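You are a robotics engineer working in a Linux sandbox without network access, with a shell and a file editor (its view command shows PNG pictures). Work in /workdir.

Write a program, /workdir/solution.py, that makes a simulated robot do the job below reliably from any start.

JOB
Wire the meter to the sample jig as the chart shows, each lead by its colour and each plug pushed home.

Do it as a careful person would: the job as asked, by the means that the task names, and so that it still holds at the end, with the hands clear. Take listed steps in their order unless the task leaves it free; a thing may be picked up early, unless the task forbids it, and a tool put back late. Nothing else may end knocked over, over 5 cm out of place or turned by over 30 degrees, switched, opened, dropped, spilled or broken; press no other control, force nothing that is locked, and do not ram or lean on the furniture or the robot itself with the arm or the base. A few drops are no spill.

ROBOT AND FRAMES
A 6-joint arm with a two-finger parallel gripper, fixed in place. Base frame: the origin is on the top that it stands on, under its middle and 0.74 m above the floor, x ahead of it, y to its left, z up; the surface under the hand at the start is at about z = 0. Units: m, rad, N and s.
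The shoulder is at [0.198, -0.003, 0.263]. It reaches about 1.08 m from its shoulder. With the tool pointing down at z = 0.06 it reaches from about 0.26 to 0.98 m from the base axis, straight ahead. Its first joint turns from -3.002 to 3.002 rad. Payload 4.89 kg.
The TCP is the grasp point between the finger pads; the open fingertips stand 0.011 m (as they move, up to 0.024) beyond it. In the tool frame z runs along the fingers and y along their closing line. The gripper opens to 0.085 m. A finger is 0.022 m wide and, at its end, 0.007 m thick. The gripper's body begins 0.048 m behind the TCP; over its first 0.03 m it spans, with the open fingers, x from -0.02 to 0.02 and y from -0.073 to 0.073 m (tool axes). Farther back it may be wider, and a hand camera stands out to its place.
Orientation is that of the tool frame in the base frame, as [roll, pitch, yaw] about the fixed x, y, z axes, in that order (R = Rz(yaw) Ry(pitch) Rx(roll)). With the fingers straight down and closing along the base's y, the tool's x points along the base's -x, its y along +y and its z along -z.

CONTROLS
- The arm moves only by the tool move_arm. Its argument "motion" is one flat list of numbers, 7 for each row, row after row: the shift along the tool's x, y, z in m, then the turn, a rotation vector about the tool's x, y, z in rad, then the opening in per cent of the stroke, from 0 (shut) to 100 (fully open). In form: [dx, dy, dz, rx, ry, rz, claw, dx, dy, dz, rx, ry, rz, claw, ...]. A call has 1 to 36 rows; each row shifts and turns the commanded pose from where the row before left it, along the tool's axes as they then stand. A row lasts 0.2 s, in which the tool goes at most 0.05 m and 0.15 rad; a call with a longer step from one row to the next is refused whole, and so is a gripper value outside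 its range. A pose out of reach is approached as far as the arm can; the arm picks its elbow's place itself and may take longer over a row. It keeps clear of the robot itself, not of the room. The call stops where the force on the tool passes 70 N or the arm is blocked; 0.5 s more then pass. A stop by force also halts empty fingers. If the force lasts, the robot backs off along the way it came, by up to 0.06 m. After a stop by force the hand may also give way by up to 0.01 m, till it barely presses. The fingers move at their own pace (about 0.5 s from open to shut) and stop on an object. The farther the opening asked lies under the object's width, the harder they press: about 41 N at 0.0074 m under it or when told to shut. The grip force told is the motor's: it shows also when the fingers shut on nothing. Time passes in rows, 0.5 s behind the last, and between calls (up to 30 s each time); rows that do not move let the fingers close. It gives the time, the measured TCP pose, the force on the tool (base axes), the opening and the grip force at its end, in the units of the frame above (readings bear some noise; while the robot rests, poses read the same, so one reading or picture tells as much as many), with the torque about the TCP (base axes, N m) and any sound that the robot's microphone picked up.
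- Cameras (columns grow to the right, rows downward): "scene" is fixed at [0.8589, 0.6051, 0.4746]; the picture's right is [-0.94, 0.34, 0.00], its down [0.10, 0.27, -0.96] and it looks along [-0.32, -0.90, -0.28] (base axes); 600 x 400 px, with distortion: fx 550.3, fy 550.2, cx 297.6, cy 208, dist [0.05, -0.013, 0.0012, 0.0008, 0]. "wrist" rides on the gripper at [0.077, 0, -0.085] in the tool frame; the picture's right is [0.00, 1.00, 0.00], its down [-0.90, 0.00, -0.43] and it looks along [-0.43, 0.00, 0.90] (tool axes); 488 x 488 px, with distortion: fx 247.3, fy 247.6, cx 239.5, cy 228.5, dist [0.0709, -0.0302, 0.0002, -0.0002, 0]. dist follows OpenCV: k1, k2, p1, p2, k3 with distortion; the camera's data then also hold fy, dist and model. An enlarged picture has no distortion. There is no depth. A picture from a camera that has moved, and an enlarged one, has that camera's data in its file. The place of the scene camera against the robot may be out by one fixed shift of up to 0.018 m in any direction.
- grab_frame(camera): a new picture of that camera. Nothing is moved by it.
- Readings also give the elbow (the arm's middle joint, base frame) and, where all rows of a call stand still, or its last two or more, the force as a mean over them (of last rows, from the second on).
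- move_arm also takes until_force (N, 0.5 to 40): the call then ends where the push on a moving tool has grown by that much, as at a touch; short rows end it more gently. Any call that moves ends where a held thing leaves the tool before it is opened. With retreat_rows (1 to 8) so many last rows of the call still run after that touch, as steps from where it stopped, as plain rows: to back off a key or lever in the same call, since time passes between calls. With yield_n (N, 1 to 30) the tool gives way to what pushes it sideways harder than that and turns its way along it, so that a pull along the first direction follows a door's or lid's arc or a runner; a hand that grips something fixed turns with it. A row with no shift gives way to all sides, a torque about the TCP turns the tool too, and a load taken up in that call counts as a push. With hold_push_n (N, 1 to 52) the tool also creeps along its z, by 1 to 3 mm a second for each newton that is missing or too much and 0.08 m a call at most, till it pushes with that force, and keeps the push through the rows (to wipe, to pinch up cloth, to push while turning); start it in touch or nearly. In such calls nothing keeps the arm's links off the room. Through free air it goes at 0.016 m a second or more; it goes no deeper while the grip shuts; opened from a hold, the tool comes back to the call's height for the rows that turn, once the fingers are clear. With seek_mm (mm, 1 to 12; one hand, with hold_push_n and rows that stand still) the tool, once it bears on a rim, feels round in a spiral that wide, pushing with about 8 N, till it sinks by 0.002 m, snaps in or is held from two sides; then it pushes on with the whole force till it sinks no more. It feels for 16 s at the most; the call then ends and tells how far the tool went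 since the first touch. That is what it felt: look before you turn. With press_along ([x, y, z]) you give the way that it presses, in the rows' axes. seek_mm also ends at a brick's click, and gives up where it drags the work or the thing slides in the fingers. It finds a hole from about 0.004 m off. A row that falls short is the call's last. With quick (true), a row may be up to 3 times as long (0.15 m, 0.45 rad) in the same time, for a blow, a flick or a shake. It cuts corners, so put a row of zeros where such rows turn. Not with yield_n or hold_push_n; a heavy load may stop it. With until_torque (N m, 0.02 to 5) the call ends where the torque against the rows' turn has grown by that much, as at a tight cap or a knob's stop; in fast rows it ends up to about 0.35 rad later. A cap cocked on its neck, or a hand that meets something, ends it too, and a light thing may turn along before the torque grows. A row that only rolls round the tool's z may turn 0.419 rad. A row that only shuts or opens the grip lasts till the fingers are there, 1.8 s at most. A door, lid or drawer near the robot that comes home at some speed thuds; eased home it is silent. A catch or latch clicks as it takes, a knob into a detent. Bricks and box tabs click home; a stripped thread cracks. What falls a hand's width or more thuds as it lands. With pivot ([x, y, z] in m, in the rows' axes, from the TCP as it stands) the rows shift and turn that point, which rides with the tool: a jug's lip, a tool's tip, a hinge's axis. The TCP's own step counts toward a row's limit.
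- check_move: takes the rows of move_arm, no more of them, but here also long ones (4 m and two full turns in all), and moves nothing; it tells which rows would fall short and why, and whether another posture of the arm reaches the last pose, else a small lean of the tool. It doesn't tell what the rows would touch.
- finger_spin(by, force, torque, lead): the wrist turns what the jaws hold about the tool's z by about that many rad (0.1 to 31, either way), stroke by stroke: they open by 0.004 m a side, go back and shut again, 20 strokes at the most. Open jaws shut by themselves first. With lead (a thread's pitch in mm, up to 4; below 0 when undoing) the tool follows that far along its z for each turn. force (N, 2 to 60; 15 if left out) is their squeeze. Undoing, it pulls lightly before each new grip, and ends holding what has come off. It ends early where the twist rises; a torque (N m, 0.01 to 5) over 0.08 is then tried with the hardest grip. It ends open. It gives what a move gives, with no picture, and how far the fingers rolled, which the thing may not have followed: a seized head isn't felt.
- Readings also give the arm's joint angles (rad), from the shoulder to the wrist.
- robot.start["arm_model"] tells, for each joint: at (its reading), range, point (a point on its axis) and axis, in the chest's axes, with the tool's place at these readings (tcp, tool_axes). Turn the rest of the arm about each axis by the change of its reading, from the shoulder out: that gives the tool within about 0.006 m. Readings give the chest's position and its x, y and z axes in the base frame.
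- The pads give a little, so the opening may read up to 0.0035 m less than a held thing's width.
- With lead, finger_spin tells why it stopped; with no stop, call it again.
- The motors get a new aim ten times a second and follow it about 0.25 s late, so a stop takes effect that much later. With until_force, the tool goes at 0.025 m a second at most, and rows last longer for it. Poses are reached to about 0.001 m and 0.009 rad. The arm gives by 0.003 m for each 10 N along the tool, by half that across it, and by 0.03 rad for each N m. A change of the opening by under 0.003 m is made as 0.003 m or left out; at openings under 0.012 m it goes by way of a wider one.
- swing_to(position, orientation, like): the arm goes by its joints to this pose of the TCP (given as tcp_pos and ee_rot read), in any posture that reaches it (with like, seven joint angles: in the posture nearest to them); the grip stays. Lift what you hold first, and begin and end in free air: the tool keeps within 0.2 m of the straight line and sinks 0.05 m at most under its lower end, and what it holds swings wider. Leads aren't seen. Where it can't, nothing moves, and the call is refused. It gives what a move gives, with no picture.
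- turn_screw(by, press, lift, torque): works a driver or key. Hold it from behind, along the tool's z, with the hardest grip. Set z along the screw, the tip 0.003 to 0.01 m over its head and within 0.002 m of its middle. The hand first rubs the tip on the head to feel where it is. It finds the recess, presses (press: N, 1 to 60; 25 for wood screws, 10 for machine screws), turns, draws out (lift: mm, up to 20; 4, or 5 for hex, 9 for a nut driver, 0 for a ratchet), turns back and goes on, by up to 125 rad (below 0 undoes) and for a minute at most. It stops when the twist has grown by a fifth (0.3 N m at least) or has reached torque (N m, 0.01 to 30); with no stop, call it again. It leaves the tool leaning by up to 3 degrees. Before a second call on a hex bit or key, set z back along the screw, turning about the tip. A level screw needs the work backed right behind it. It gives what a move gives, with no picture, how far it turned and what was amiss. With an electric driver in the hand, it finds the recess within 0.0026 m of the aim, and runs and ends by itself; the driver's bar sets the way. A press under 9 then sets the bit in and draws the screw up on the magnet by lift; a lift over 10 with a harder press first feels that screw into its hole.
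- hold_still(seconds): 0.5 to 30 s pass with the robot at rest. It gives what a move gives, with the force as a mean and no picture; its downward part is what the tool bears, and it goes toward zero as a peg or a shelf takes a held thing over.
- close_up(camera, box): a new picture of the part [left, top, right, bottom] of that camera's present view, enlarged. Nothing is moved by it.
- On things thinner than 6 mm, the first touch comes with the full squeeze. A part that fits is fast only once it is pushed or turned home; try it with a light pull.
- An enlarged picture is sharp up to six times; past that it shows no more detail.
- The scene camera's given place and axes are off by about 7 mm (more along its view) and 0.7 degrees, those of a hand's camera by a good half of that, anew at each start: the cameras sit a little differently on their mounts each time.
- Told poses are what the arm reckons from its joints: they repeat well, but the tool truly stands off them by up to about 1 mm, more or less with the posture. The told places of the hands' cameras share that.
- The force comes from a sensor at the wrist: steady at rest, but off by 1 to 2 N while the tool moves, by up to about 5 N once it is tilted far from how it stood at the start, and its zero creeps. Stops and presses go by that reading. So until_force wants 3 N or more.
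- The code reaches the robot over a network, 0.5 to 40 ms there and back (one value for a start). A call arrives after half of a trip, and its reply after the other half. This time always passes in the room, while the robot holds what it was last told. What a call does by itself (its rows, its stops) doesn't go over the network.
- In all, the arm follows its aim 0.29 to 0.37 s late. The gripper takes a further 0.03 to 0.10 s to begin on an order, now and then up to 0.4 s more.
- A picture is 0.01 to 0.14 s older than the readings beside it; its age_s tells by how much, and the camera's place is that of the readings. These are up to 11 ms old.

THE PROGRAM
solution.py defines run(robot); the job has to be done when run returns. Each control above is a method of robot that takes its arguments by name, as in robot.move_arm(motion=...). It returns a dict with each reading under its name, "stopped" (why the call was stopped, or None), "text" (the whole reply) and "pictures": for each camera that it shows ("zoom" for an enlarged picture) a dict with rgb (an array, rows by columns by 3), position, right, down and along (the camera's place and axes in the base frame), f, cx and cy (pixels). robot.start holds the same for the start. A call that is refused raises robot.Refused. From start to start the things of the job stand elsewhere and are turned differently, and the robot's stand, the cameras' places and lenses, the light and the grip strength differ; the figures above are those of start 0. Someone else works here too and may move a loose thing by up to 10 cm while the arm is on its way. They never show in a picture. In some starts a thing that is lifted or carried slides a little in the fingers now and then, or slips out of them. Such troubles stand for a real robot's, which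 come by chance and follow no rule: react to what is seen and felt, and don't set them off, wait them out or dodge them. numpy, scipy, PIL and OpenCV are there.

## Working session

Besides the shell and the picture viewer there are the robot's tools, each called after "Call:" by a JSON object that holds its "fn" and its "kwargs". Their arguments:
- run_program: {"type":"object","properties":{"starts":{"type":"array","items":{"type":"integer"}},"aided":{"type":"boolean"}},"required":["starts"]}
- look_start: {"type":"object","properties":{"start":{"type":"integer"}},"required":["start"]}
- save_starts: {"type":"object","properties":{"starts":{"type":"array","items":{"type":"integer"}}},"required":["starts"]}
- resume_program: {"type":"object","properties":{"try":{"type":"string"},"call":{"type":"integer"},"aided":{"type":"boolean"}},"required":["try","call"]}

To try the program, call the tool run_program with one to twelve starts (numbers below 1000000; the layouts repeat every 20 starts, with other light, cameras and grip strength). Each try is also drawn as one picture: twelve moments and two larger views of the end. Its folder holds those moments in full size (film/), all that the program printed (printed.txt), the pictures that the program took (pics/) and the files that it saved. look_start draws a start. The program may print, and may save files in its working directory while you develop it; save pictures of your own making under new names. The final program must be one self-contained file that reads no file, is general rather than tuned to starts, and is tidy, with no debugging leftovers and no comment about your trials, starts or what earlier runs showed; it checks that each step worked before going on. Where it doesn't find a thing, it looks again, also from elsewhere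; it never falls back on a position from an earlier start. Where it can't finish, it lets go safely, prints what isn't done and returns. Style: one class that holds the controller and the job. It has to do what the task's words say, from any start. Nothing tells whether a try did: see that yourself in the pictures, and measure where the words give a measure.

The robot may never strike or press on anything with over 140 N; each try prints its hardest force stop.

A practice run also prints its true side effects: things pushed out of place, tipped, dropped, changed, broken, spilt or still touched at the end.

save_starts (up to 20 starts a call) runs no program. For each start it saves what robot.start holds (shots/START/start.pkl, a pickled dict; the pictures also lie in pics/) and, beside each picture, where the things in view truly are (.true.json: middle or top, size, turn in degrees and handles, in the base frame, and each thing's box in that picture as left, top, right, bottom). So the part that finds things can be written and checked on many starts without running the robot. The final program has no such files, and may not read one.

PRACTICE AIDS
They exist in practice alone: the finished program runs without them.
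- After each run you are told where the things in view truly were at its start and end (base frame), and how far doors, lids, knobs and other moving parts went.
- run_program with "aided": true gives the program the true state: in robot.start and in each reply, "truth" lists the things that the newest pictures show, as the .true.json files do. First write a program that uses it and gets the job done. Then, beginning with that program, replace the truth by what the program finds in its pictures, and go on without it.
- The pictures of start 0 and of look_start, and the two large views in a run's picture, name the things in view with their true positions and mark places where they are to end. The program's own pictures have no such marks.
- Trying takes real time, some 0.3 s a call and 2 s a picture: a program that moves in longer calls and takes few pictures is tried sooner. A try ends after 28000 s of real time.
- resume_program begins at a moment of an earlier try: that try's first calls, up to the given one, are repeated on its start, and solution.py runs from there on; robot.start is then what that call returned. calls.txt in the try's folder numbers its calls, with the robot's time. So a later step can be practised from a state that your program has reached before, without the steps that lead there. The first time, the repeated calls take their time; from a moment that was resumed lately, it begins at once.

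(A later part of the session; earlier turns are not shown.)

```bash
cd /workdir; wc -l src/*; cat src/a_head.py src/b_hand.py src/b_plug.py src/b_table.py
```

```text
  164 src/a_head.py
   33 src/b_hand.py
  142 src/b_plug.py
   72 src/b_table.py
  112 src/c_arm.py
  203 src/d_move.py
  248 src/e_find.py
  217 src/f_grip.py
  369 src/g_job.py
 1560 total
"""Wires a meter to a sample jig with five banana leads, as the chart behind them shows."""

from collections import namedtuple
from functools import partial
from itertools import product

import cv2
import numpy as np
from scipy import ndimage
from scipy.optimize import least_squares, linear_sum_assignment
from scipy.spatial.transform import Rotation

UP = np.array([0.0, 0.0, 1.0])
STROKE = 0.085

# The two instruments: each has a row of five ringed sockets on a level panel.
PITCH = 0.045
RING_RADIUS = 0.009
PANEL_HEIGHT = 0.0484
CASE_HALF_LENGTH = 0.1225
CASE_FRONT = 0.045  # from the row of sockets
CASE_BACK = -0.145
CLAMP_HEIGHT = 0.09


def unit(vector):
    vector = np.asarray(vector, float)
    return vector / np.maximum(np.linalg.norm(vector, axis=-1, keepdims=True), 1e-12)


def norm(vector):
    return np.linalg.norm(vector, axis=-1)


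def wrap(angle):
    return (angle + np.pi) % (2 * np.pi) - np.pi


def heading(vector):
    return np.arctan2(vector[..., 1], vector[..., 0])


def level(angle):
    """The level unit vector with this heading."""
    return np.stack([np.cos(angle), np.sin(angle), np.zeros_like(angle, dtype=float)], -1)


def dot(a, b):
    return np.sum(a * b, axis=-1)


def turned(vector, axis, angle):
    """The vector turned about a unit axis."""
    angle = np.asarray(angle)[..., None]
    along = axis * dot(axis, vector)[..., None]
    return along + (vector - along) * np.cos(angle) + np.cross(axis, vector) * np.sin(angle)


def angle_about(a, b, axis):
    """The turn about a unit axis that takes a to b."""
    return np.arctan2(dot(np.cross(a, b), axis), dot(a, b) - dot(a, axis) * dot(b, axis))


def attitude(yaw, tilt):
    """Tool axes with the camera's side toward yaw and the fingers swung that way by tilt."""
    yaw, tilt = np.broadcast_arrays(np.asarray(yaw, float), np.asarray(tilt, float))
    ahead, sin, cos = level(yaw), np.sin(tilt)[..., None], np.cos(tilt)[..., None]
    x, z = cos * ahead + sin * UP, sin * ahead - cos * UP
    return np.stack([x, np.cross(z, x), z], -1)


def project(picture, points):
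    """Pixel places of points given in the base frame."""
    local = (np.asarray(points, float) - picture["position"]) @ camera_axes(picture).T
    depth = np.maximum(local[..., 2], 1e-6)
    x, y = local[..., 0] / depth, local[..., 1] / depth
    k1, k2, p1, p2, k3 = picture.get("dist", np.zeros(5))
    r2 = np.minimum(x * x + y * y, 2.3)
    gain = 1 + r2 * (k1 + r2 * (k2 + r2 * k3))
    x, y = (x * gain + 2 * p1 * x * y + p2 * (r2 + 2 * x * x),
            y * gain + 2 * p2 * x * y + p1 * (r2 + 2 * y * y))
    return np.stack([picture["cx"] + picture["f"] * x,
                     picture["cy"] + picture.get("fy", picture["f"]) * y], -1)


def camera_axes(picture):
    return np.array([picture["right"], picture["down"], picture["along"]])


def remounted(picture, tool_axes, error):
    """The picture with its camera shifted and turned on the hand by error (six numbers)."""
    turn = Rotation.from_rotvec(tool_axes @ error[3:]).as_matrix()
    right, down, along = camera_axes(picture) @ turn.T
    return dict(picture, position=picture["position"] + tool_axes @ error[:3],
                right=right, down=down, along=along)


def read_pixels(image, pixels):
    """Values of an image on a two-dimensional array of pixel places; zero outside it."""
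    pixels = np.clip(pixels, -1e4, 1e4).astype(np.float32)
    return cv2.remap(image, pixels[..., 0], pixels[..., 1], cv2.INTER_LINEAR)


def in_view(picture, points, margin=0):
    pixels = project(picture, points)
    size = np.array(picture["rgb"].shape[1::-1])
    return np.all((pixels >= margin) & (pixels <= size - 1 - margin), axis=-1)


def plane_grid(origin, first, second, first_span, second_span, step):
    """Points of a plane, laid out as an image: rows along first, columns along second."""
    rows, columns = (np.arange(*span, step) for span in (first_span, second_span))
    return origin + rows[:, None, None] * first + columns[None, :, None] * second


def find_rings(picture, centre, reach, height):
    """Places of the socket rings that a picture shows round a centre."""
    span = (-reach, reach)
    grid = plane_grid(np.array([centre[0], centre[1], height]), *np.eye(3)[:2], span, span, 0.001)
    grey = read_pixels(picture["rgb"], project(picture, grid)).min(axis=2).astype(np.float32)
    radius = np.hypot(*np.mgrid[-16:17, -16:17]) * 0.001
    ring = ((radius < RING_RADIUS) - 0.6 * (radius < 0.0033)).astype(np.float32)
    match = cv2.matchTemplate(grey, cv2.GaussianBlur(ring, (0, 0), 1.2), cv2.TM_CCOEFF_NORMED)
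    match = np.pad(match, 16)
    return grid[(match == ndimage.maximum_filter(match, 15)) & (match > 0.85)]


def fit_ring(picture, centre):
    """The exact middle of the ring near centre, at that height; None if it isn't clearly seen."""
    centre = np.array(centre, float)
    grey = picture["rgb"].astype(np.float32).min(axis=2)
    spokes = level(np.linspace(0, 2 * np.pi, 72, endpoint=False))
    radii = np.arange(0.005, 0.014, 0.0001)
    design = np.c_[spokes[:, :2], np.ones(len(spokes))]
    for _ in range(4):
        points = centre + spokes[:, None] * radii[:, None]
        profile = read_pixels(grey, project(picture, points))
        bright, dark = np.percentile(profile[:, :10], 60), np.median(profile[:, -10:])
        if bright < 1.5 * dark + 10:
            return None
        share = np.clip(2 * (profile - dark) / (bright - dark) - 0.5, 0, 1)
        edge = radii[0] + share.sum(axis=1) * 0.0001
        weight = in_view(picture, points).all(axis=1) * (np.abs(edge - RING_RADIUS) < 0.0035) * 1.0
        usable = weight.copy()
        for _ in range(6):
            fit = np.linalg.lstsq(design * weight[:, None], edge * weight, rcond=None)[0]
            miss = edge - design @ fit
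            weight = usable / (1 + (miss / 0.0002) ** 2)
        centre[:2] += fit[:2]
    good = np.mean(usable * (np.abs(miss) < 0.0003)) > 0.7 and abs(fit[2] - RING_RADIUS) < 0.0008
    return centre if good else None


def find_rows(rings):
    """Full rows of five evenly spaced sockets among the rings."""
    rows = []
    for i, first in enumerate(rings):
        for last in rings[:i]:
            if abs(norm(last - first) - 4 * PITCH) < 0.4 * PITCH:
                row = np.linspace(first, last, 5)
                if norm(row[:, None] - rings).min(axis=1).max() < 0.004:
                    rows.append(row)
    return rows


# The hand, in tool axes.
CAMERA_PLACE = np.array([0.077, 0.0, -0.085])
SIGHT = unit([-0.17, 0.0, 1.0])  # a line of sight that passes clear of the fingers
FINGER_END = 0.024
FINGER_HALF_WIDTH = 0.011
FINGER_THICKNESS = 0.0075
ROBOT_STAND = np.array([[[-0.2, -0.2, -1], [0.22, 0.2, 0.11]]])
TRAVEL_GAP = 0.06
VIEW_GAP = 0.03


def hand_spheres(opening):
    """Spheres (x, y, z, radius) that cover the hand at a small opening."""
    pad = opening / 2
    half = [(x, pad + 0.0035, 0.020, 0.004) for x in (-0.0075, 0.0075)]
    half += [(x, pad + 0.007, z, 0.007) for x in (-0.005, 0.005) for z in (0.012, 0.002, -0.009)]
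    for share in np.linspace(0, 1, 5):
        y, z = pad + 0.024 + share * (0.033 - pad), -0.027 - 0.042 * share
        half += [(x, y, z, 0.008) for x in (-0.006, 0.006)]
    half += [(x, 0.012, z, 0.011) for x in (-0.009, 0.009) for z in (-0.028, -0.048, -0.068)]
    half += [(0, 0.026, -0.085, 0.018), (-0.042, 0.008, -0.092, 0.013), (-0.042, 0.008, -0.112, 0.013)]
    spheres = half + [(x, -y, z, r) for x, y, z, r in half]
    spheres += [(0, 0, z, 0.041) for z in (-0.125, -0.16, -0.2)]
    spheres += [(0.079, 0, -0.099, 0.021), (0.053, 0, -0.115, 0.011), (0, 0, -0.255, 0.055)]
    return np.array(spheres)


def box_distance(points, boxes):
    """Distance of points from the nearest of some boxes, each given as (low corner, high corner)."""
    over = np.maximum(boxes[:, 0] - points[..., None, :], points[..., None, :] - boxes[:, 1])
    return (norm(np.maximum(over, 0)) + np.minimum(over.max(axis=-1), 0)).min(axis=-1)



# A plug: a brass pin, a round body and a short sleeve from which the cord leaves.
PIN_LENGTH = 0.016
PIN_RADIUS = 0.002
BODY_LENGTH = 0.030
BODY_RADIUS = 0.0065
CORD_RADIUS = 0.002
SLEEVE_OPENING = 0.0092  # fingers this far apart pass the sleeve but not the body
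GRIP_DEPTH = 0.0235  # how far behind the body's face the fingers' lower corners take it
SHOULDER_HEIGHT = 0.031  # of a plug that is home, above the panel
LEAST_DEPTH = 0.005  # a pin that has gone this far is in its socket
LOOK_HEIGHT = 0.05  # a pin this high over a socket leaves its ring in view
LEAD_SPAN = 0.43  # a loose plug farther than this from the other's socket gets drawn along
MOST_STEPS = 36

# A lead's hue and how far it may be out, in degrees, and its least saturation.
HUES = {"red": (-3, 14, 0.3), "yellow": (54, 18, 0.33), "blue": (222, 16, 0.41), "green": (138, 28, 0.24),
        "brass": (42, 20, 0.33)}
COLOURS = ["red", "yellow", "blue", "green", "black"]


def ramp(value, middle, width):
    return np.clip((value - middle) / width + 0.5, 0, 1)


def colour_shares(rgb, white):
    """For each colour of lead, how surely each pixel has it; white is the bench top's colour."""
    smooth = cv2.GaussianBlur((rgb / white).astype(np.float32), (0, 0), 0.6)
    hue, saturation, value = cv2.split(cv2.cvtColor(smooth, cv2.COLOR_RGB2HSV))
    value /= np.percentile(value[saturation <= max(0.1, np.percentile(saturation, 10))], 80)
    shares = {}
    for colour, (own, leeway, least) in HUES.items():
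        near = ramp(np.abs((hue - own + 180) % 360 - 180), leeway, -6)
        shares[colour] = near * ramp(saturation, least, 0.16) * ramp(saturation * value, 0.09, 0.06)
    shares["black"] = ramp(value, 0.54, -0.4) * ramp(saturation * value, 0.09, -0.06)
    shares["darkness"] = -3 * np.log(value + 0.6)
    return shares


def narrow_parts(share):
    """What stands out of a millimetre map as narrow things: no shadows, no wide surfaces."""
    shade = cv2.morphologyEx(share, cv2.MORPH_OPEN, np.ones((23, 23)))
    return np.minimum(1.2 * (share - shade) / np.maximum(1 - shade, 0.4), 1)


def outline(faces, axes, eye, grow, sides=True):
    """Points round the outline of plug bodies as seen from an eye, grown by a margin."""
    faces, axes = faces[..., None, :], axes[..., None, :]
    sight = unit(faces - axes * BODY_LENGTH / 2 - eye)
    side = unit(np.cross(axes, sight))
    ahead = unit(axes - sight * dot(axes, sight)[..., None])
    bulge = np.cross(side, axes)
    bulge = bulge * np.sign(dot(bulge, ahead))[..., None]
    slant = np.abs(dot(axes, sight))[..., None]
    depths = (np.linspace(0.1, 0.9, 7) if sides else np.array([0.95]))[:, None] * BODY_LENGTH
    parts = [faces - depths * axes + way * (BODY_RADIUS + grow) * side for way in (-1, 1)]
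    for way, depth, angles in ((1, 0, [-1.0, -0.75, -0.5, 0.5, 0.75, 1.0]),
                               (-1, BODY_LENGTH, [-1.1, -0.85, 0.85, 1.1])):
        sin, cos = np.sin(angles)[:, None], np.cos(angles)[:, None]
        parts.append(faces - depth * axes + BODY_RADIUS * (sin * side + way * cos * bulge)
                     + grow * unit(slant * sin * side + way * cos * ahead))
    return np.concatenate(parts, axis=-2)


def pin_outline(faces, axes, eye, grow):
    """Points along both sides of plugs' pins as seen from an eye, grown by a margin."""
    faces, axes = faces[..., None, :], axes[..., None, :]
    side = unit(np.cross(axes, faces - eye)) * (PIN_RADIUS + grow)
    spine = faces + np.linspace(0.25, 0.8, 4)[:, None] * PIN_LENGTH * axes
    return np.concatenate([spine - side, spine + side], axis=-2)


def read_share(picture, share, points):
    return read_pixels(share, project(picture, np.array(points, ndmin=3)))


def fit_plug(pictures, colour, face, axis, spread, pin=True, sides=True):
    """Fits a plug's outline to pictures; gives its face's middle, its pin's way and the match.

    spread holds how far the first guess may be out: three shifts and three turns, as rows.
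    pin and sides tell whether those parts are in view.
    """
    def posed(changes):
        motions = changes @ spread
        axes = Rotation.from_rotvec(motions[:, 3:]).apply(axis)
        return face + motions[:, :3] + (axes - axis) * BODY_LENGTH / 2, axes

    def match(changes, blur):
        poses, steps = posed(changes), []
        for picture in pictures:
            eye = picture["position"]
            parts = {"darkness" if colour == "black" else colour: [
                outline(*poses, eye, grow, sides) for grow in (-blur, blur)]}
            if pin:
                parts["brass"] = [pin_outline(*poses, eye, grow) for grow in (-blur, blur)]
            for layer, (inside, outside) in parts.items():
                share = cv2.GaussianBlur(picture["shares"][layer], (0, 0),
                                         0.7 * blur * picture["f"] / norm(face - eye))
                steps.append(read_share(picture, share, inside) - read_share(picture, share, outside))
        steps = np.hstack(steps)
        return np.mean(steps / np.hypot(steps, 0.8), axis=1)

    random = np.random.default_rng(0)
    changes = 0.6 * random.normal(size=(2000, len(spread)))
    for blur in np.geomspace(0.002, 0.0005, 12):
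        best = changes[np.argsort(0.01 * norm(changes) ** 2 - match(changes, blur))[:40]]
        steps = random.multivariate_normal(np.zeros(len(spread)), 0.5 * np.cov(best.T), (10, len(best)))
        changes = np.vstack([best, *(best + steps)])
    change = best[:10].mean(axis=0, keepdims=True)
    return *(part[0] for part in posed(change)), match(change, blur)[0]


def find_plugs(share, brass):
    """Plugs in a millimetre map of one colour, best first: (match, body's middle, pin's way)."""
    def patch(along, across):
        return np.array([(a, b) for a in along for b in across])

    def read(image, offsets, pool=np.mean):
        places = middle + offsets[:, :1] * ways[:, None] + offsets[:, 1:] * sides[:, None]
        return pool(ndimage.map_coordinates(image, places.transpose(2, 0, 1), order=1), axis=1)

    ways = level(np.arange(72) * np.pi / 36)[:, :2]
    sides = ways[:, ::-1] * [1, -1]
    body = patch(range(-12, 13, 3), [-4.5, -2, 0, 2, 4.5])
    flanks, corners = patch(range(-12, 13, 3), [-9, 9]), patch([-18, 18], [-6.2, 6.2])
    pin, sleeve = patch([19, 22, 25], [0]), patch([-17, -19, -21], [-2.5, 0, 2.5])
    cord = [patch([distance], range(-8, 9, 2)) for distance in (-35, -42)]
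    core, broad = (cv2.GaussianBlur(share, (0, 0), size) for size in (3.5, 12))
    brass = ndimage.maximum_filter(brass, 3)
    found = []
    for middle in np.argwhere((core > 0.45) & (core > 1.25 * broad))[::5]:
        shape = read(share, body) - 0.6 * read(share, flanks) - 0.4 * read(share, corners)
        if shape.max() > 0.3:
            trail = (read(share, sleeve) + sum(read(share, cut, np.max) for cut in cord) / 2) / 2
            match = 0.65 * shape + 0.2 * read(brass, pin) + 0.15 * trail
            found.append((match.max(), middle, ways[match.argmax()]))
    plugs = []
    for plug in sorted(found, key=lambda plug: -plug[0]):
        if plug[0] > 0.5 and all(norm(plug[1] - other[1]) > 30 for other in plugs):
            plugs.append(plug)
    return plugs


# The chart: a table whose rows each join a meter label to a jig label by a coloured stripe.
ROW_SIZE = np.array([300, 60])  # a stripe's length and a row's height, in a straightened picture
LABEL_WIDTH = 146
LABEL_OFFSET = 0.031  # of the panels' labels, in front of their sockets


def find_stripes(share):
    """The left and right ends of the longest straight, roughly level stripes in a colour's share."""
    stripes = []
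    for contour in cv2.findContours((share > 0.5).astype(np.uint8), cv2.RETR_EXTERNAL, cv2.CHAIN_APPROX_NONE)[0]:
        if len(contour) > 60:
            way_x, way_y, *middle = cv2.fitLine(contour, cv2.DIST_L2, 0, 0.01, 0.01).ravel()
            way = np.array([way_x, way_y]) * np.sign(way_x)
            along, across = ((contour[:, 0] - middle) @ vector for vector in (way, way[::-1] * [1, -1]))
            if way[0] > 0.7 and np.ptp(across) < 0.1 * np.ptp(along):
                stripes.append(middle + np.outer(np.percentile(along, [1, 99]), way))
    return sorted(stripes, key=lambda ends: -norm(ends[1] - ends[0]))[:4]


def find_table(shares):
    """The colours of the chart's rows, and the mapping from its straightened table to the picture."""
    best = 0.06, None, None
    for stripes in product(*(find_stripes(shares[colour]) for colour in COLOURS[:4])):
        order = np.argsort([ends[:, 1].mean() for ends in stripes])
        ends = np.vstack([stripes[k] for k in order])
        for black in range(5):
            corners = ROW_SIZE * [(side, row) for row in range(5) if row != black for side in (0.0, 1.0)]
            mapping = cv2.findHomography(corners, ends)[0]
            if mapping is None:
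                continue
            misfit = norm(table_pixels(np.linalg.inv(mapping), ends) - corners).mean() / ROW_SIZE[1]
            line = table_pixels(mapping, ROW_SIZE * np.linspace([0.1, black], [0.9, black], 20))
            darkness = read_pixels(shares["black"], line[None])
            if misfit < best[0] and np.percentile(darkness, 15) > 0.4:
                colours = [COLOURS[k] for k in order]
                best = misfit, colours[:black] + ["black"] + colours[black:], mapping
    return best[1:]


def table_pixels(mapping, points):
    return cv2.perspectiveTransform(np.reshape(points, (1, -1, 2)).astype(float), mapping).reshape(np.shape(points))


def lettering(cell):
    """The pale lettering on a dark label, cut out and scaled so that two can be multiplied to compare them."""
    grey = cell.min(axis=2).astype(np.float32)
    ink = grey > np.percentile(grey, [30, 98]).mean()
    pieces = ndimage.label(ink)[0]
    ink &= ~np.isin(pieces, np.r_[pieces[0], pieces[-1], pieces[:, 0], pieces[:, -1]])
    if not ink.any():
        return np.zeros(32 * 32)
    left, top, width, height = cv2.boundingRect(ink.astype(np.uint8))
    glyphs = cv2.resize(grey[top:top + height, left:left + width], (32, 32), interpolation=cv2.INTER_AREA)
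    glyphs = cv2.GaussianBlur(glyphs, (0, 0), 1.2).ravel()
    return unit(glyphs - glyphs.mean())


def chart_labels(picture, mapping):
    """The lettering of the chart's labels: the meter's column, then the jig's."""
    cell = np.mgrid[3:LABEL_WIDTH - 3, -38:13].T
    return np.array([[lettering(read_pixels(picture["rgb"], table_pixels(mapping, cell + [left, row * ROW_SIZE[1]])))
                      for row in range(5)] for left in (-LABEL_WIDTH, ROW_SIZE[0])])


def pair_labels(rows, sockets):
    """For each of the chart's rows, the socket with the same label; None if that isn't clear."""
    likeness = rows @ sockets.T
    pairs = linear_sum_assignment(-likeness)
    sure = (likeness[pairs] > 0.75) & (likeness[pairs] >= np.maximum(likeness.max(axis=1), likeness.max(axis=0)[pairs[1]]))
    return pairs[1].tolist() if sure.sum() >= 4 else None
```

```bash
cd /workdir; cat src/c_arm.py src/d_move.py
```

```text
class Plug(namedtuple("Plug", "colour face axis")):
    """A plug's pose: the middle of its body's face and the way that its pin points."""

    @property
    def middle(self):
        return self.face - self.axis * BODY_LENGTH / 2

    @property
    def tip(self):
        return self.face + self.axis * PIN_LENGTH

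    @property
    def slant(self):
        """For a pose in tool axes: the angle between the pin and the fingers."""
        return np.arctan2(-self.axis[0], self.axis[2])


Grip = namedtuple("Grip", "cost place axes opening up shut", defaults=[0.0])


class Trouble(Exception):
    """A step that didn't work out."""


class Wiring:
    """The arm's controller and the wiring job."""

    def __init__(self, robot):
        self.robot = robot
        self.reading = robot.start
        self.opening = float(np.clip(robot.start["gripper_width"], 0, STROKE))
        self.aim = self.measured()
        self.read_arm_model(robot.start)
        self.lens = robot.start["pictures"]["wrist"]
        self.mount_error = np.zeros(6)
        self.sag = np.zeros(3)
        self.white = np.full(3, 190.0)
        self.heard = ""
        self.origin, self.bench = np.zeros(3), np.eye(3)
        self.sockets = None
        self.table_edge = None
        self.cells = self.cell_places = self.maps = self.seen_from = None
        self.plugs = {}
        self.wanted = {}
        self.seated = set()
        self.doubtful = set()
        self.tried = []
        self.setbacks = dict.fromkeys(COLOURS, 0)

    # ------------------------------------------------------------------ kinematics

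    def read_arm_model(self, start):
        model = start["arm_model"]
        joints = norm(np.array(model["axis"])) > 0.5
        chest = np.array(start["chest axes"])
        offset = self.aim[0] - np.array(model["tcp"]) @ chest
        self.home = self.aim
        self.home_angles = np.array(model["at"])[joints]
        self.limits = np.array(model["range"])[joints]
        self.joint_points = np.array(model["point"])[joints] @ chest + offset
        self.joint_axes = unit(np.array(model["axis"])[joints] @ chest)

    def forward(self, angles):
        """TCP places, tool axes and points on the joints' axes for rows of joint angles."""
        turns = np.atleast_2d(angles) - self.home_angles
        rotation, shift = np.tile(np.eye(3), (len(turns), 1, 1)), np.zeros((len(turns), 3))
        points = []
        for point, axis, turn in zip(self.joint_points, self.joint_axes, turns.T):
            points.append(rotation @ point + shift)
            rotation = rotation @ Rotation.from_rotvec(turn[:, None] * axis).as_matrix()
            shift = points[-1] - rotation @ point
        return rotation @ self.home[0] + shift, rotation @ self.home[1], np.stack(points, 1)

    def inverse(self, places, axes):
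        """Joint angles for tool poses, in the posture of the start; NaN where out of reach."""
        places, axes = np.reshape(places, (-1, 3)), np.reshape(axes, (-1, 3, 3))
        p, a = self.joint_points, self.joint_axes
        normal = a[1]
        wrist_home = p[5] + a[5] * dot(p[4] - p[5], a[5])
        wrist = places + axes @ (self.home[1].T @ (wrist_home - self.home[0])) - p[0]
        with np.errstate(invalid="ignore"):
            side = np.sign(np.cross(wrist_home - p[0], normal)[2])
            swivel = np.arccos(dot(wrist_home - p[0], normal) / norm(wrist[:, :2]))
            base = wrap(heading(wrist) + side * swivel - heading(normal))
            wrist, x, z = (turned(vector, UP, -base) for vector in (
                wrist, axes @ (self.home[1].T @ a[4]), axes @ (self.home[1].T @ a[5])))
            link = np.sign(dot(a[4], np.cross(normal, a[5]))) * unit(np.cross(normal, z))
            span = wrist + p[0] + link * dot(p[4] - wrist_home, a[4]) - p[1]
            upper, lower, length = (norm(np.cross(vector, normal))
                                    for vector in (p[2] - p[1], p[3] - p[2], span))
            bend_home = angle_about(p[2] - p[1], p[3] - p[2], normal)
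            bend = np.sign(bend_home) * np.arccos(
                (length ** 2 - upper ** 2 - lower ** 2) / (2 * upper * lower))
        lift = angle_about(p[2] - p[1], span, normal) - np.arctan2(
            lower * np.sin(bend), upper + lower * np.cos(bend))
        pitch = angle_about(a[4], link, normal)
        turns = np.stack([base * a[0, 2], lift, (bend - bend_home) * dot(a[2], normal),
                          (pitch - lift - bend + bend_home) * dot(a[3], normal),
                          angle_about(turned(a[5], normal, pitch), z, link),
                          angle_about(link, x, z)], 1)
        middle = self.limits.mean(axis=1)
        return middle + wrap(self.home_angles + turns - middle)

    def slack(self, angles):
        """How far each row of joint angles is from a limit, a stretched arm or a straight wrist."""
        room = np.minimum(angles - self.limits[:, 0], self.limits[:, 1] - angles)
        room[:, 2] = np.minimum(room[:, 2], angles[:, 2] - self.limits[2, 0] - 0.25)
        room[:, 4] = np.minimum(room[:, 4], np.abs(angles[:, 4]) - 0.3)
        return np.nan_to_num(room.min(axis=1), nan=-1.0)

    def on_bench(self, points):
        """Points as (along the row of sockets, toward the front, above the bench top)."""
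        return (points - self.origin) @ self.bench.T

    def spot(self, along, front, height=0.0):
        return self.origin + np.stack(np.broadcast_arrays(along, front, height), -1) @ self.bench

    def cases(self):
        """The two instruments as boxes on the bench."""
        return np.array([[[middle - CASE_HALF_LENGTH, CASE_BACK, -1],
                          [middle + CASE_HALF_LENGTH, CASE_FRONT, PANEL_HEIGHT]]
                         for middle in self.on_bench(self.sockets[[2, 7]])[:, 0]])

    def obstacles(self):
        """Boxes that the arm keeps out of: instruments, clamps, seated plugs and the chart's place."""
        if self.sockets is None:
            return np.array([[[-2, -2, -1], [2, 2, 0.28]]])
        cases, sockets = self.cases(), self.on_bench(self.sockets)
        boxes = [*cases, [[cases[1, 0, 0], -0.13, -1], [cases[1, 1, 0], -0.06, CLAMP_HEIGHT]],
                 [[-0.4, -0.6, -1], [0.4, -0.15, 0.12]], [[-0.4, -0.6, -1], [0.4, -0.21, 0.28]]]
        boxes += [sockets[k] + [[-0.006, -0.006, -1], [0.006, 0.006, 0.035]] for k in self.seated]
        return np.array(boxes)

    def clearance(self, angles, opening=0.02):
        """The least gap between the arm, at each row of joint angles, and the fixed things."""
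        places, axes, joints = self.forward(np.nan_to_num(angles))
        hand = hand_spheres(opening)
        forearm_end = joints[:, 3] - 0.025 * unit(joints[:, 4] - joints[:, 3])
        links = [joints[:, 3] + share * (joints[:, 4] - joints[:, 3]) for share in (-0.3, 0.1, 0.55, 1)]
        links += [forearm_end + share * (joints[:, 2] - forearm_end) for share in (0.2, 0.4)]
        points = np.concatenate([places[:, None] + hand[:, :3] @ axes.transpose(0, 2, 1),
                                 np.stack(links, 1)], 1)
        radii = np.r_[hand[:, 3], np.full(len(links), 0.05)]
        gap = np.minimum(box_distance(self.on_bench(points), self.obstacles()),
                         box_distance(points, ROBOT_STAND)) - radii
        above_table = points[..., 2] - radii - self.origin[2]
        above_table[:, :len(hand)][:, hand[:, 2] > -0.02] = np.inf
        return np.minimum(gap, above_table).min(axis=1)

    def workable(self, places, axes, margin=0.003, opening=0.02):
        """Which of these tool poses the arm can take without touching a fixed thing."""
        angles = self.inverse(places, axes)
        good = self.slack(angles) > 0.04
        if good.any():
            good[good] = self.clearance(angles[good], opening) > margin
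        return good

    # ------------------------------------------------------------------ motion

    def measured(self):
        return (np.array(self.reading["tcp_pos"], float),
                Rotation.from_euler("xyz", self.reading["ee_rot"]).as_matrix())

    def follow(self, places, axes, **options):
        """Takes the tool through these poses, a row for each; tells why it stopped early, if so."""
        for first in range(0, len(places), 36):
            motion = []
            for place, frame in zip(places[first:first + 36], axes[first:first + 36]):
                motion += [*(self.aim[1].T @ (place - self.aim[0])),
                           *Rotation.from_matrix(self.aim[1].T @ frame).as_rotvec(),
                           100 * self.opening / STROKE]
                self.aim = place, frame
            self.reading = self.robot.move_arm(motion=[float(x) for x in motion], **options)
            self.heard += self.reading["text"] if "heard" in self.reading["text"] else ""
            if self.reading["stopped"] or "out of reach" in self.reading["text"]:
                self.aim = self.measured()
                return self.reading["stopped"] or "out of reach"
        return None

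    def glide(self, place, axes=None, step=0.02, **options):
        """Moves the tool along a straight line, by at most step in each row."""
        start, frame = self.aim
        turn = Rotation.from_matrix(frame.T @ (frame if axes is None else axes)).as_rotvec()
        rows = int(max(norm(place - start) / step, norm(turn) / 0.1)) + 1
        share = np.arange(1, rows + 1)[:, None] / rows
        return self.follow(start + share * (place - start),
                           frame @ Rotation.from_rotvec(share * turn).as_matrix(), **options)

    def draw_back(self, distance):
        """Draws the hand back along its fingers, as far as the arm's reach allows."""
        places = self.aim[0] - np.linspace(0, distance, 11)[1:, None] * self.aim[1][:, 2]
        reached = np.cumprod(self.slack(self.inverse(places, [self.aim[1]] * len(places))) > -0.1).sum()
        if reached:
            self.glide(places[reached - 1], step=0.014)

    def rest(self, rows=1):
        """Lets the arm and the fingers come to rest, and takes the pose reached as the aim."""
        self.follow([self.aim[0]] * rows, [self.aim[1]] * rows)
        self.aim = self.measured()

    def set_opening(self, opening):
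        self.opening = opening
        self.rest()

    def joint_path(self, poses, speed=1.0):
        """Joint angles, a row for each step, from the present pose through these poses."""
        keys = self.inverse([pose[0] for pose in [self.aim] + poses],
                            [pose[1] for pose in [self.aim] + poses])
        if np.isnan(keys).any():
            return None
        fine = np.concatenate([np.linspace(a, b, 24, endpoint=False)
                               for a, b in zip(keys, keys[1:])] + [keys[-1:]])
        places, axes, _ = self.forward(fine)
        turns = Rotation.from_matrix(axes[:-1].transpose(0, 2, 1) @ axes[1:]).magnitude()
        effort = np.maximum(norm(np.diff(places, axis=0)) / 0.045, turns / 0.135) / speed
        done = np.r_[0, np.cumsum(effort + 1e-9)]
        pace = np.ones(int(done[-1]) + 3)
        pace[[0, -1]] = 0.4
        marks = np.cumsum(pace) * done[-1] / pace.sum()
        return np.stack([np.interp(marks, done, column) for column in fine.T], 1)

    def run_path(self, angles):
        places, axes, _ = self.forward(angles)
        return self.follow(places, axes)

    def travel(self, place, axes, gap=TRAVEL_GAP):
        """Goes to a pose over the top of whatever stands in the way, keeping a gap from it."""
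        best = None
        for height in (0.0, 0.2, 0.26, 0.33, 0.42):
            vias = [self.raised(pose, height) for pose in (self.aim, (place, axes))]
            angles = self.joint_path(vias + [(place, axes)])
            if angles is None:
                continue
            gaps = self.clearance(angles)
            tips = self.forward(angles)[0]
            away = np.minimum(norm(tips - self.aim[0]), norm(tips - place))
            need = np.minimum(min(gaps[0], gaps[-1], 0.02) - 0.005 + 0.6 * away, gap)
            shortfall = np.max(need - gaps)
            if best is None or shortfall < best[0]:
                best = shortfall, angles, gaps.min()
            if shortfall <= 0:
                break
        if best is None or (best[0] > 0 and best[2] < 0):
            raise Trouble("there is no free way for the arm")
        if self.run_path(best[1]):
            raise Trouble("the arm was stopped on its way")

    def raised(self, pose, height):
        """The pose lifted to a height, and drawn in toward the base as far as reach demands."""
        place, axes = pose
        lifted = np.array([place[0], place[1], max(place[2], height)])
        inward = unit((self.joint_points[0] - place) * [1, 1, 0])
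        options = lifted + np.arange(0, 0.2, 0.02)[:, None] * inward
        good = self.slack(self.inverse(options, [axes] * len(options))) > -0.1
        return (options[good.argmax()] if good.any() and height > place[2] else place), axes

    # ------------------------------------------------------------------ looking

    def snapshot(self, points=None):
        """A wrist picture, enlarged round the points if some are given."""
        axes = self.measured()[1]
        if points is None:
            picture = self.robot.grab_frame(camera="wrist")["pictures"]["wrist"]
        else:
            size = np.array(self.lens["rgb"].shape[1::-1])
            pixels = project(self.expected_view(), points)
            half = np.clip(np.ptp(pixels, axis=0).max() / 2, size.min() / 12, size.min() / 2)
            middle = np.clip((pixels.min(axis=0) + pixels.max(axis=0)) / 2, half, size - half)
            box = [float(x) for x in np.r_[middle - half, middle + half]]
            picture = self.robot.close_up(camera="wrist", box=box)["pictures"]["zoom"]
        picture = remounted(picture, axes, self.mount_error)
        self.sag = picture["position"] - self.expected_view()["position"]
        return picture

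    def hand(self):
        """The tool's pose by the last picture's reckoning, which differs a little with the posture."""
        place, axes = self.measured()
        return place + self.sag, axes

    def close_look(self, centre, reach):
        """An enlarged picture of what lies round a point, with the shares of the leads' colours."""
        picture = self.snapshot(centre + reach * np.vstack([self.bench[:2], -self.bench[:2]]))
        return dict(picture, shares=colour_shares(picture["rgb"], self.white))

    def expected_view(self):
        """The wrist camera's data for the present pose."""
        place, axes = self.measured()
        turn = axes @ self.home[1].T
        right, down, along = camera_axes(self.lens) @ turn.T
        view = dict(self.lens, position=place + turn @ (self.lens["position"] - self.home[0]),
                    right=right, down=down, along=along)
        return remounted(view, axes, self.mount_error)

    def view_from(self, target, distance, direction, yaw=None):
        """Brings the wrist camera to look at a target from about this direction and distance."""
        yaws, tilts = (grid.ravel() for grid in np.meshgrid(
            np.arange(32) * np.pi / 16, np.arange(-0.6, 1.0, 0.1)))
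        axes = attitude(yaws, tilts)
        sights = axes @ SIGHT
        for reach in distance * np.array([1.0, 1.25, 1.55]):
            places = target - reach * sights - axes @ CAMERA_PLACE
            cost = 4 * norm(sights + unit(direction))
            cost += 0.1 * norm(self.inverse(places, axes) - self.inverse(*self.aim))
            if yaw is not None:
                cost += np.abs(wrap(yaws - yaw))
            good = self.workable(places, axes, VIEW_GAP)
            if good.any() and cost[good].min() < 2.5:
                best = np.flatnonzero(good)[cost[good].argmin()]
                self.travel(places[best], axes[best])
                self.rest()
                return True
        return False
```

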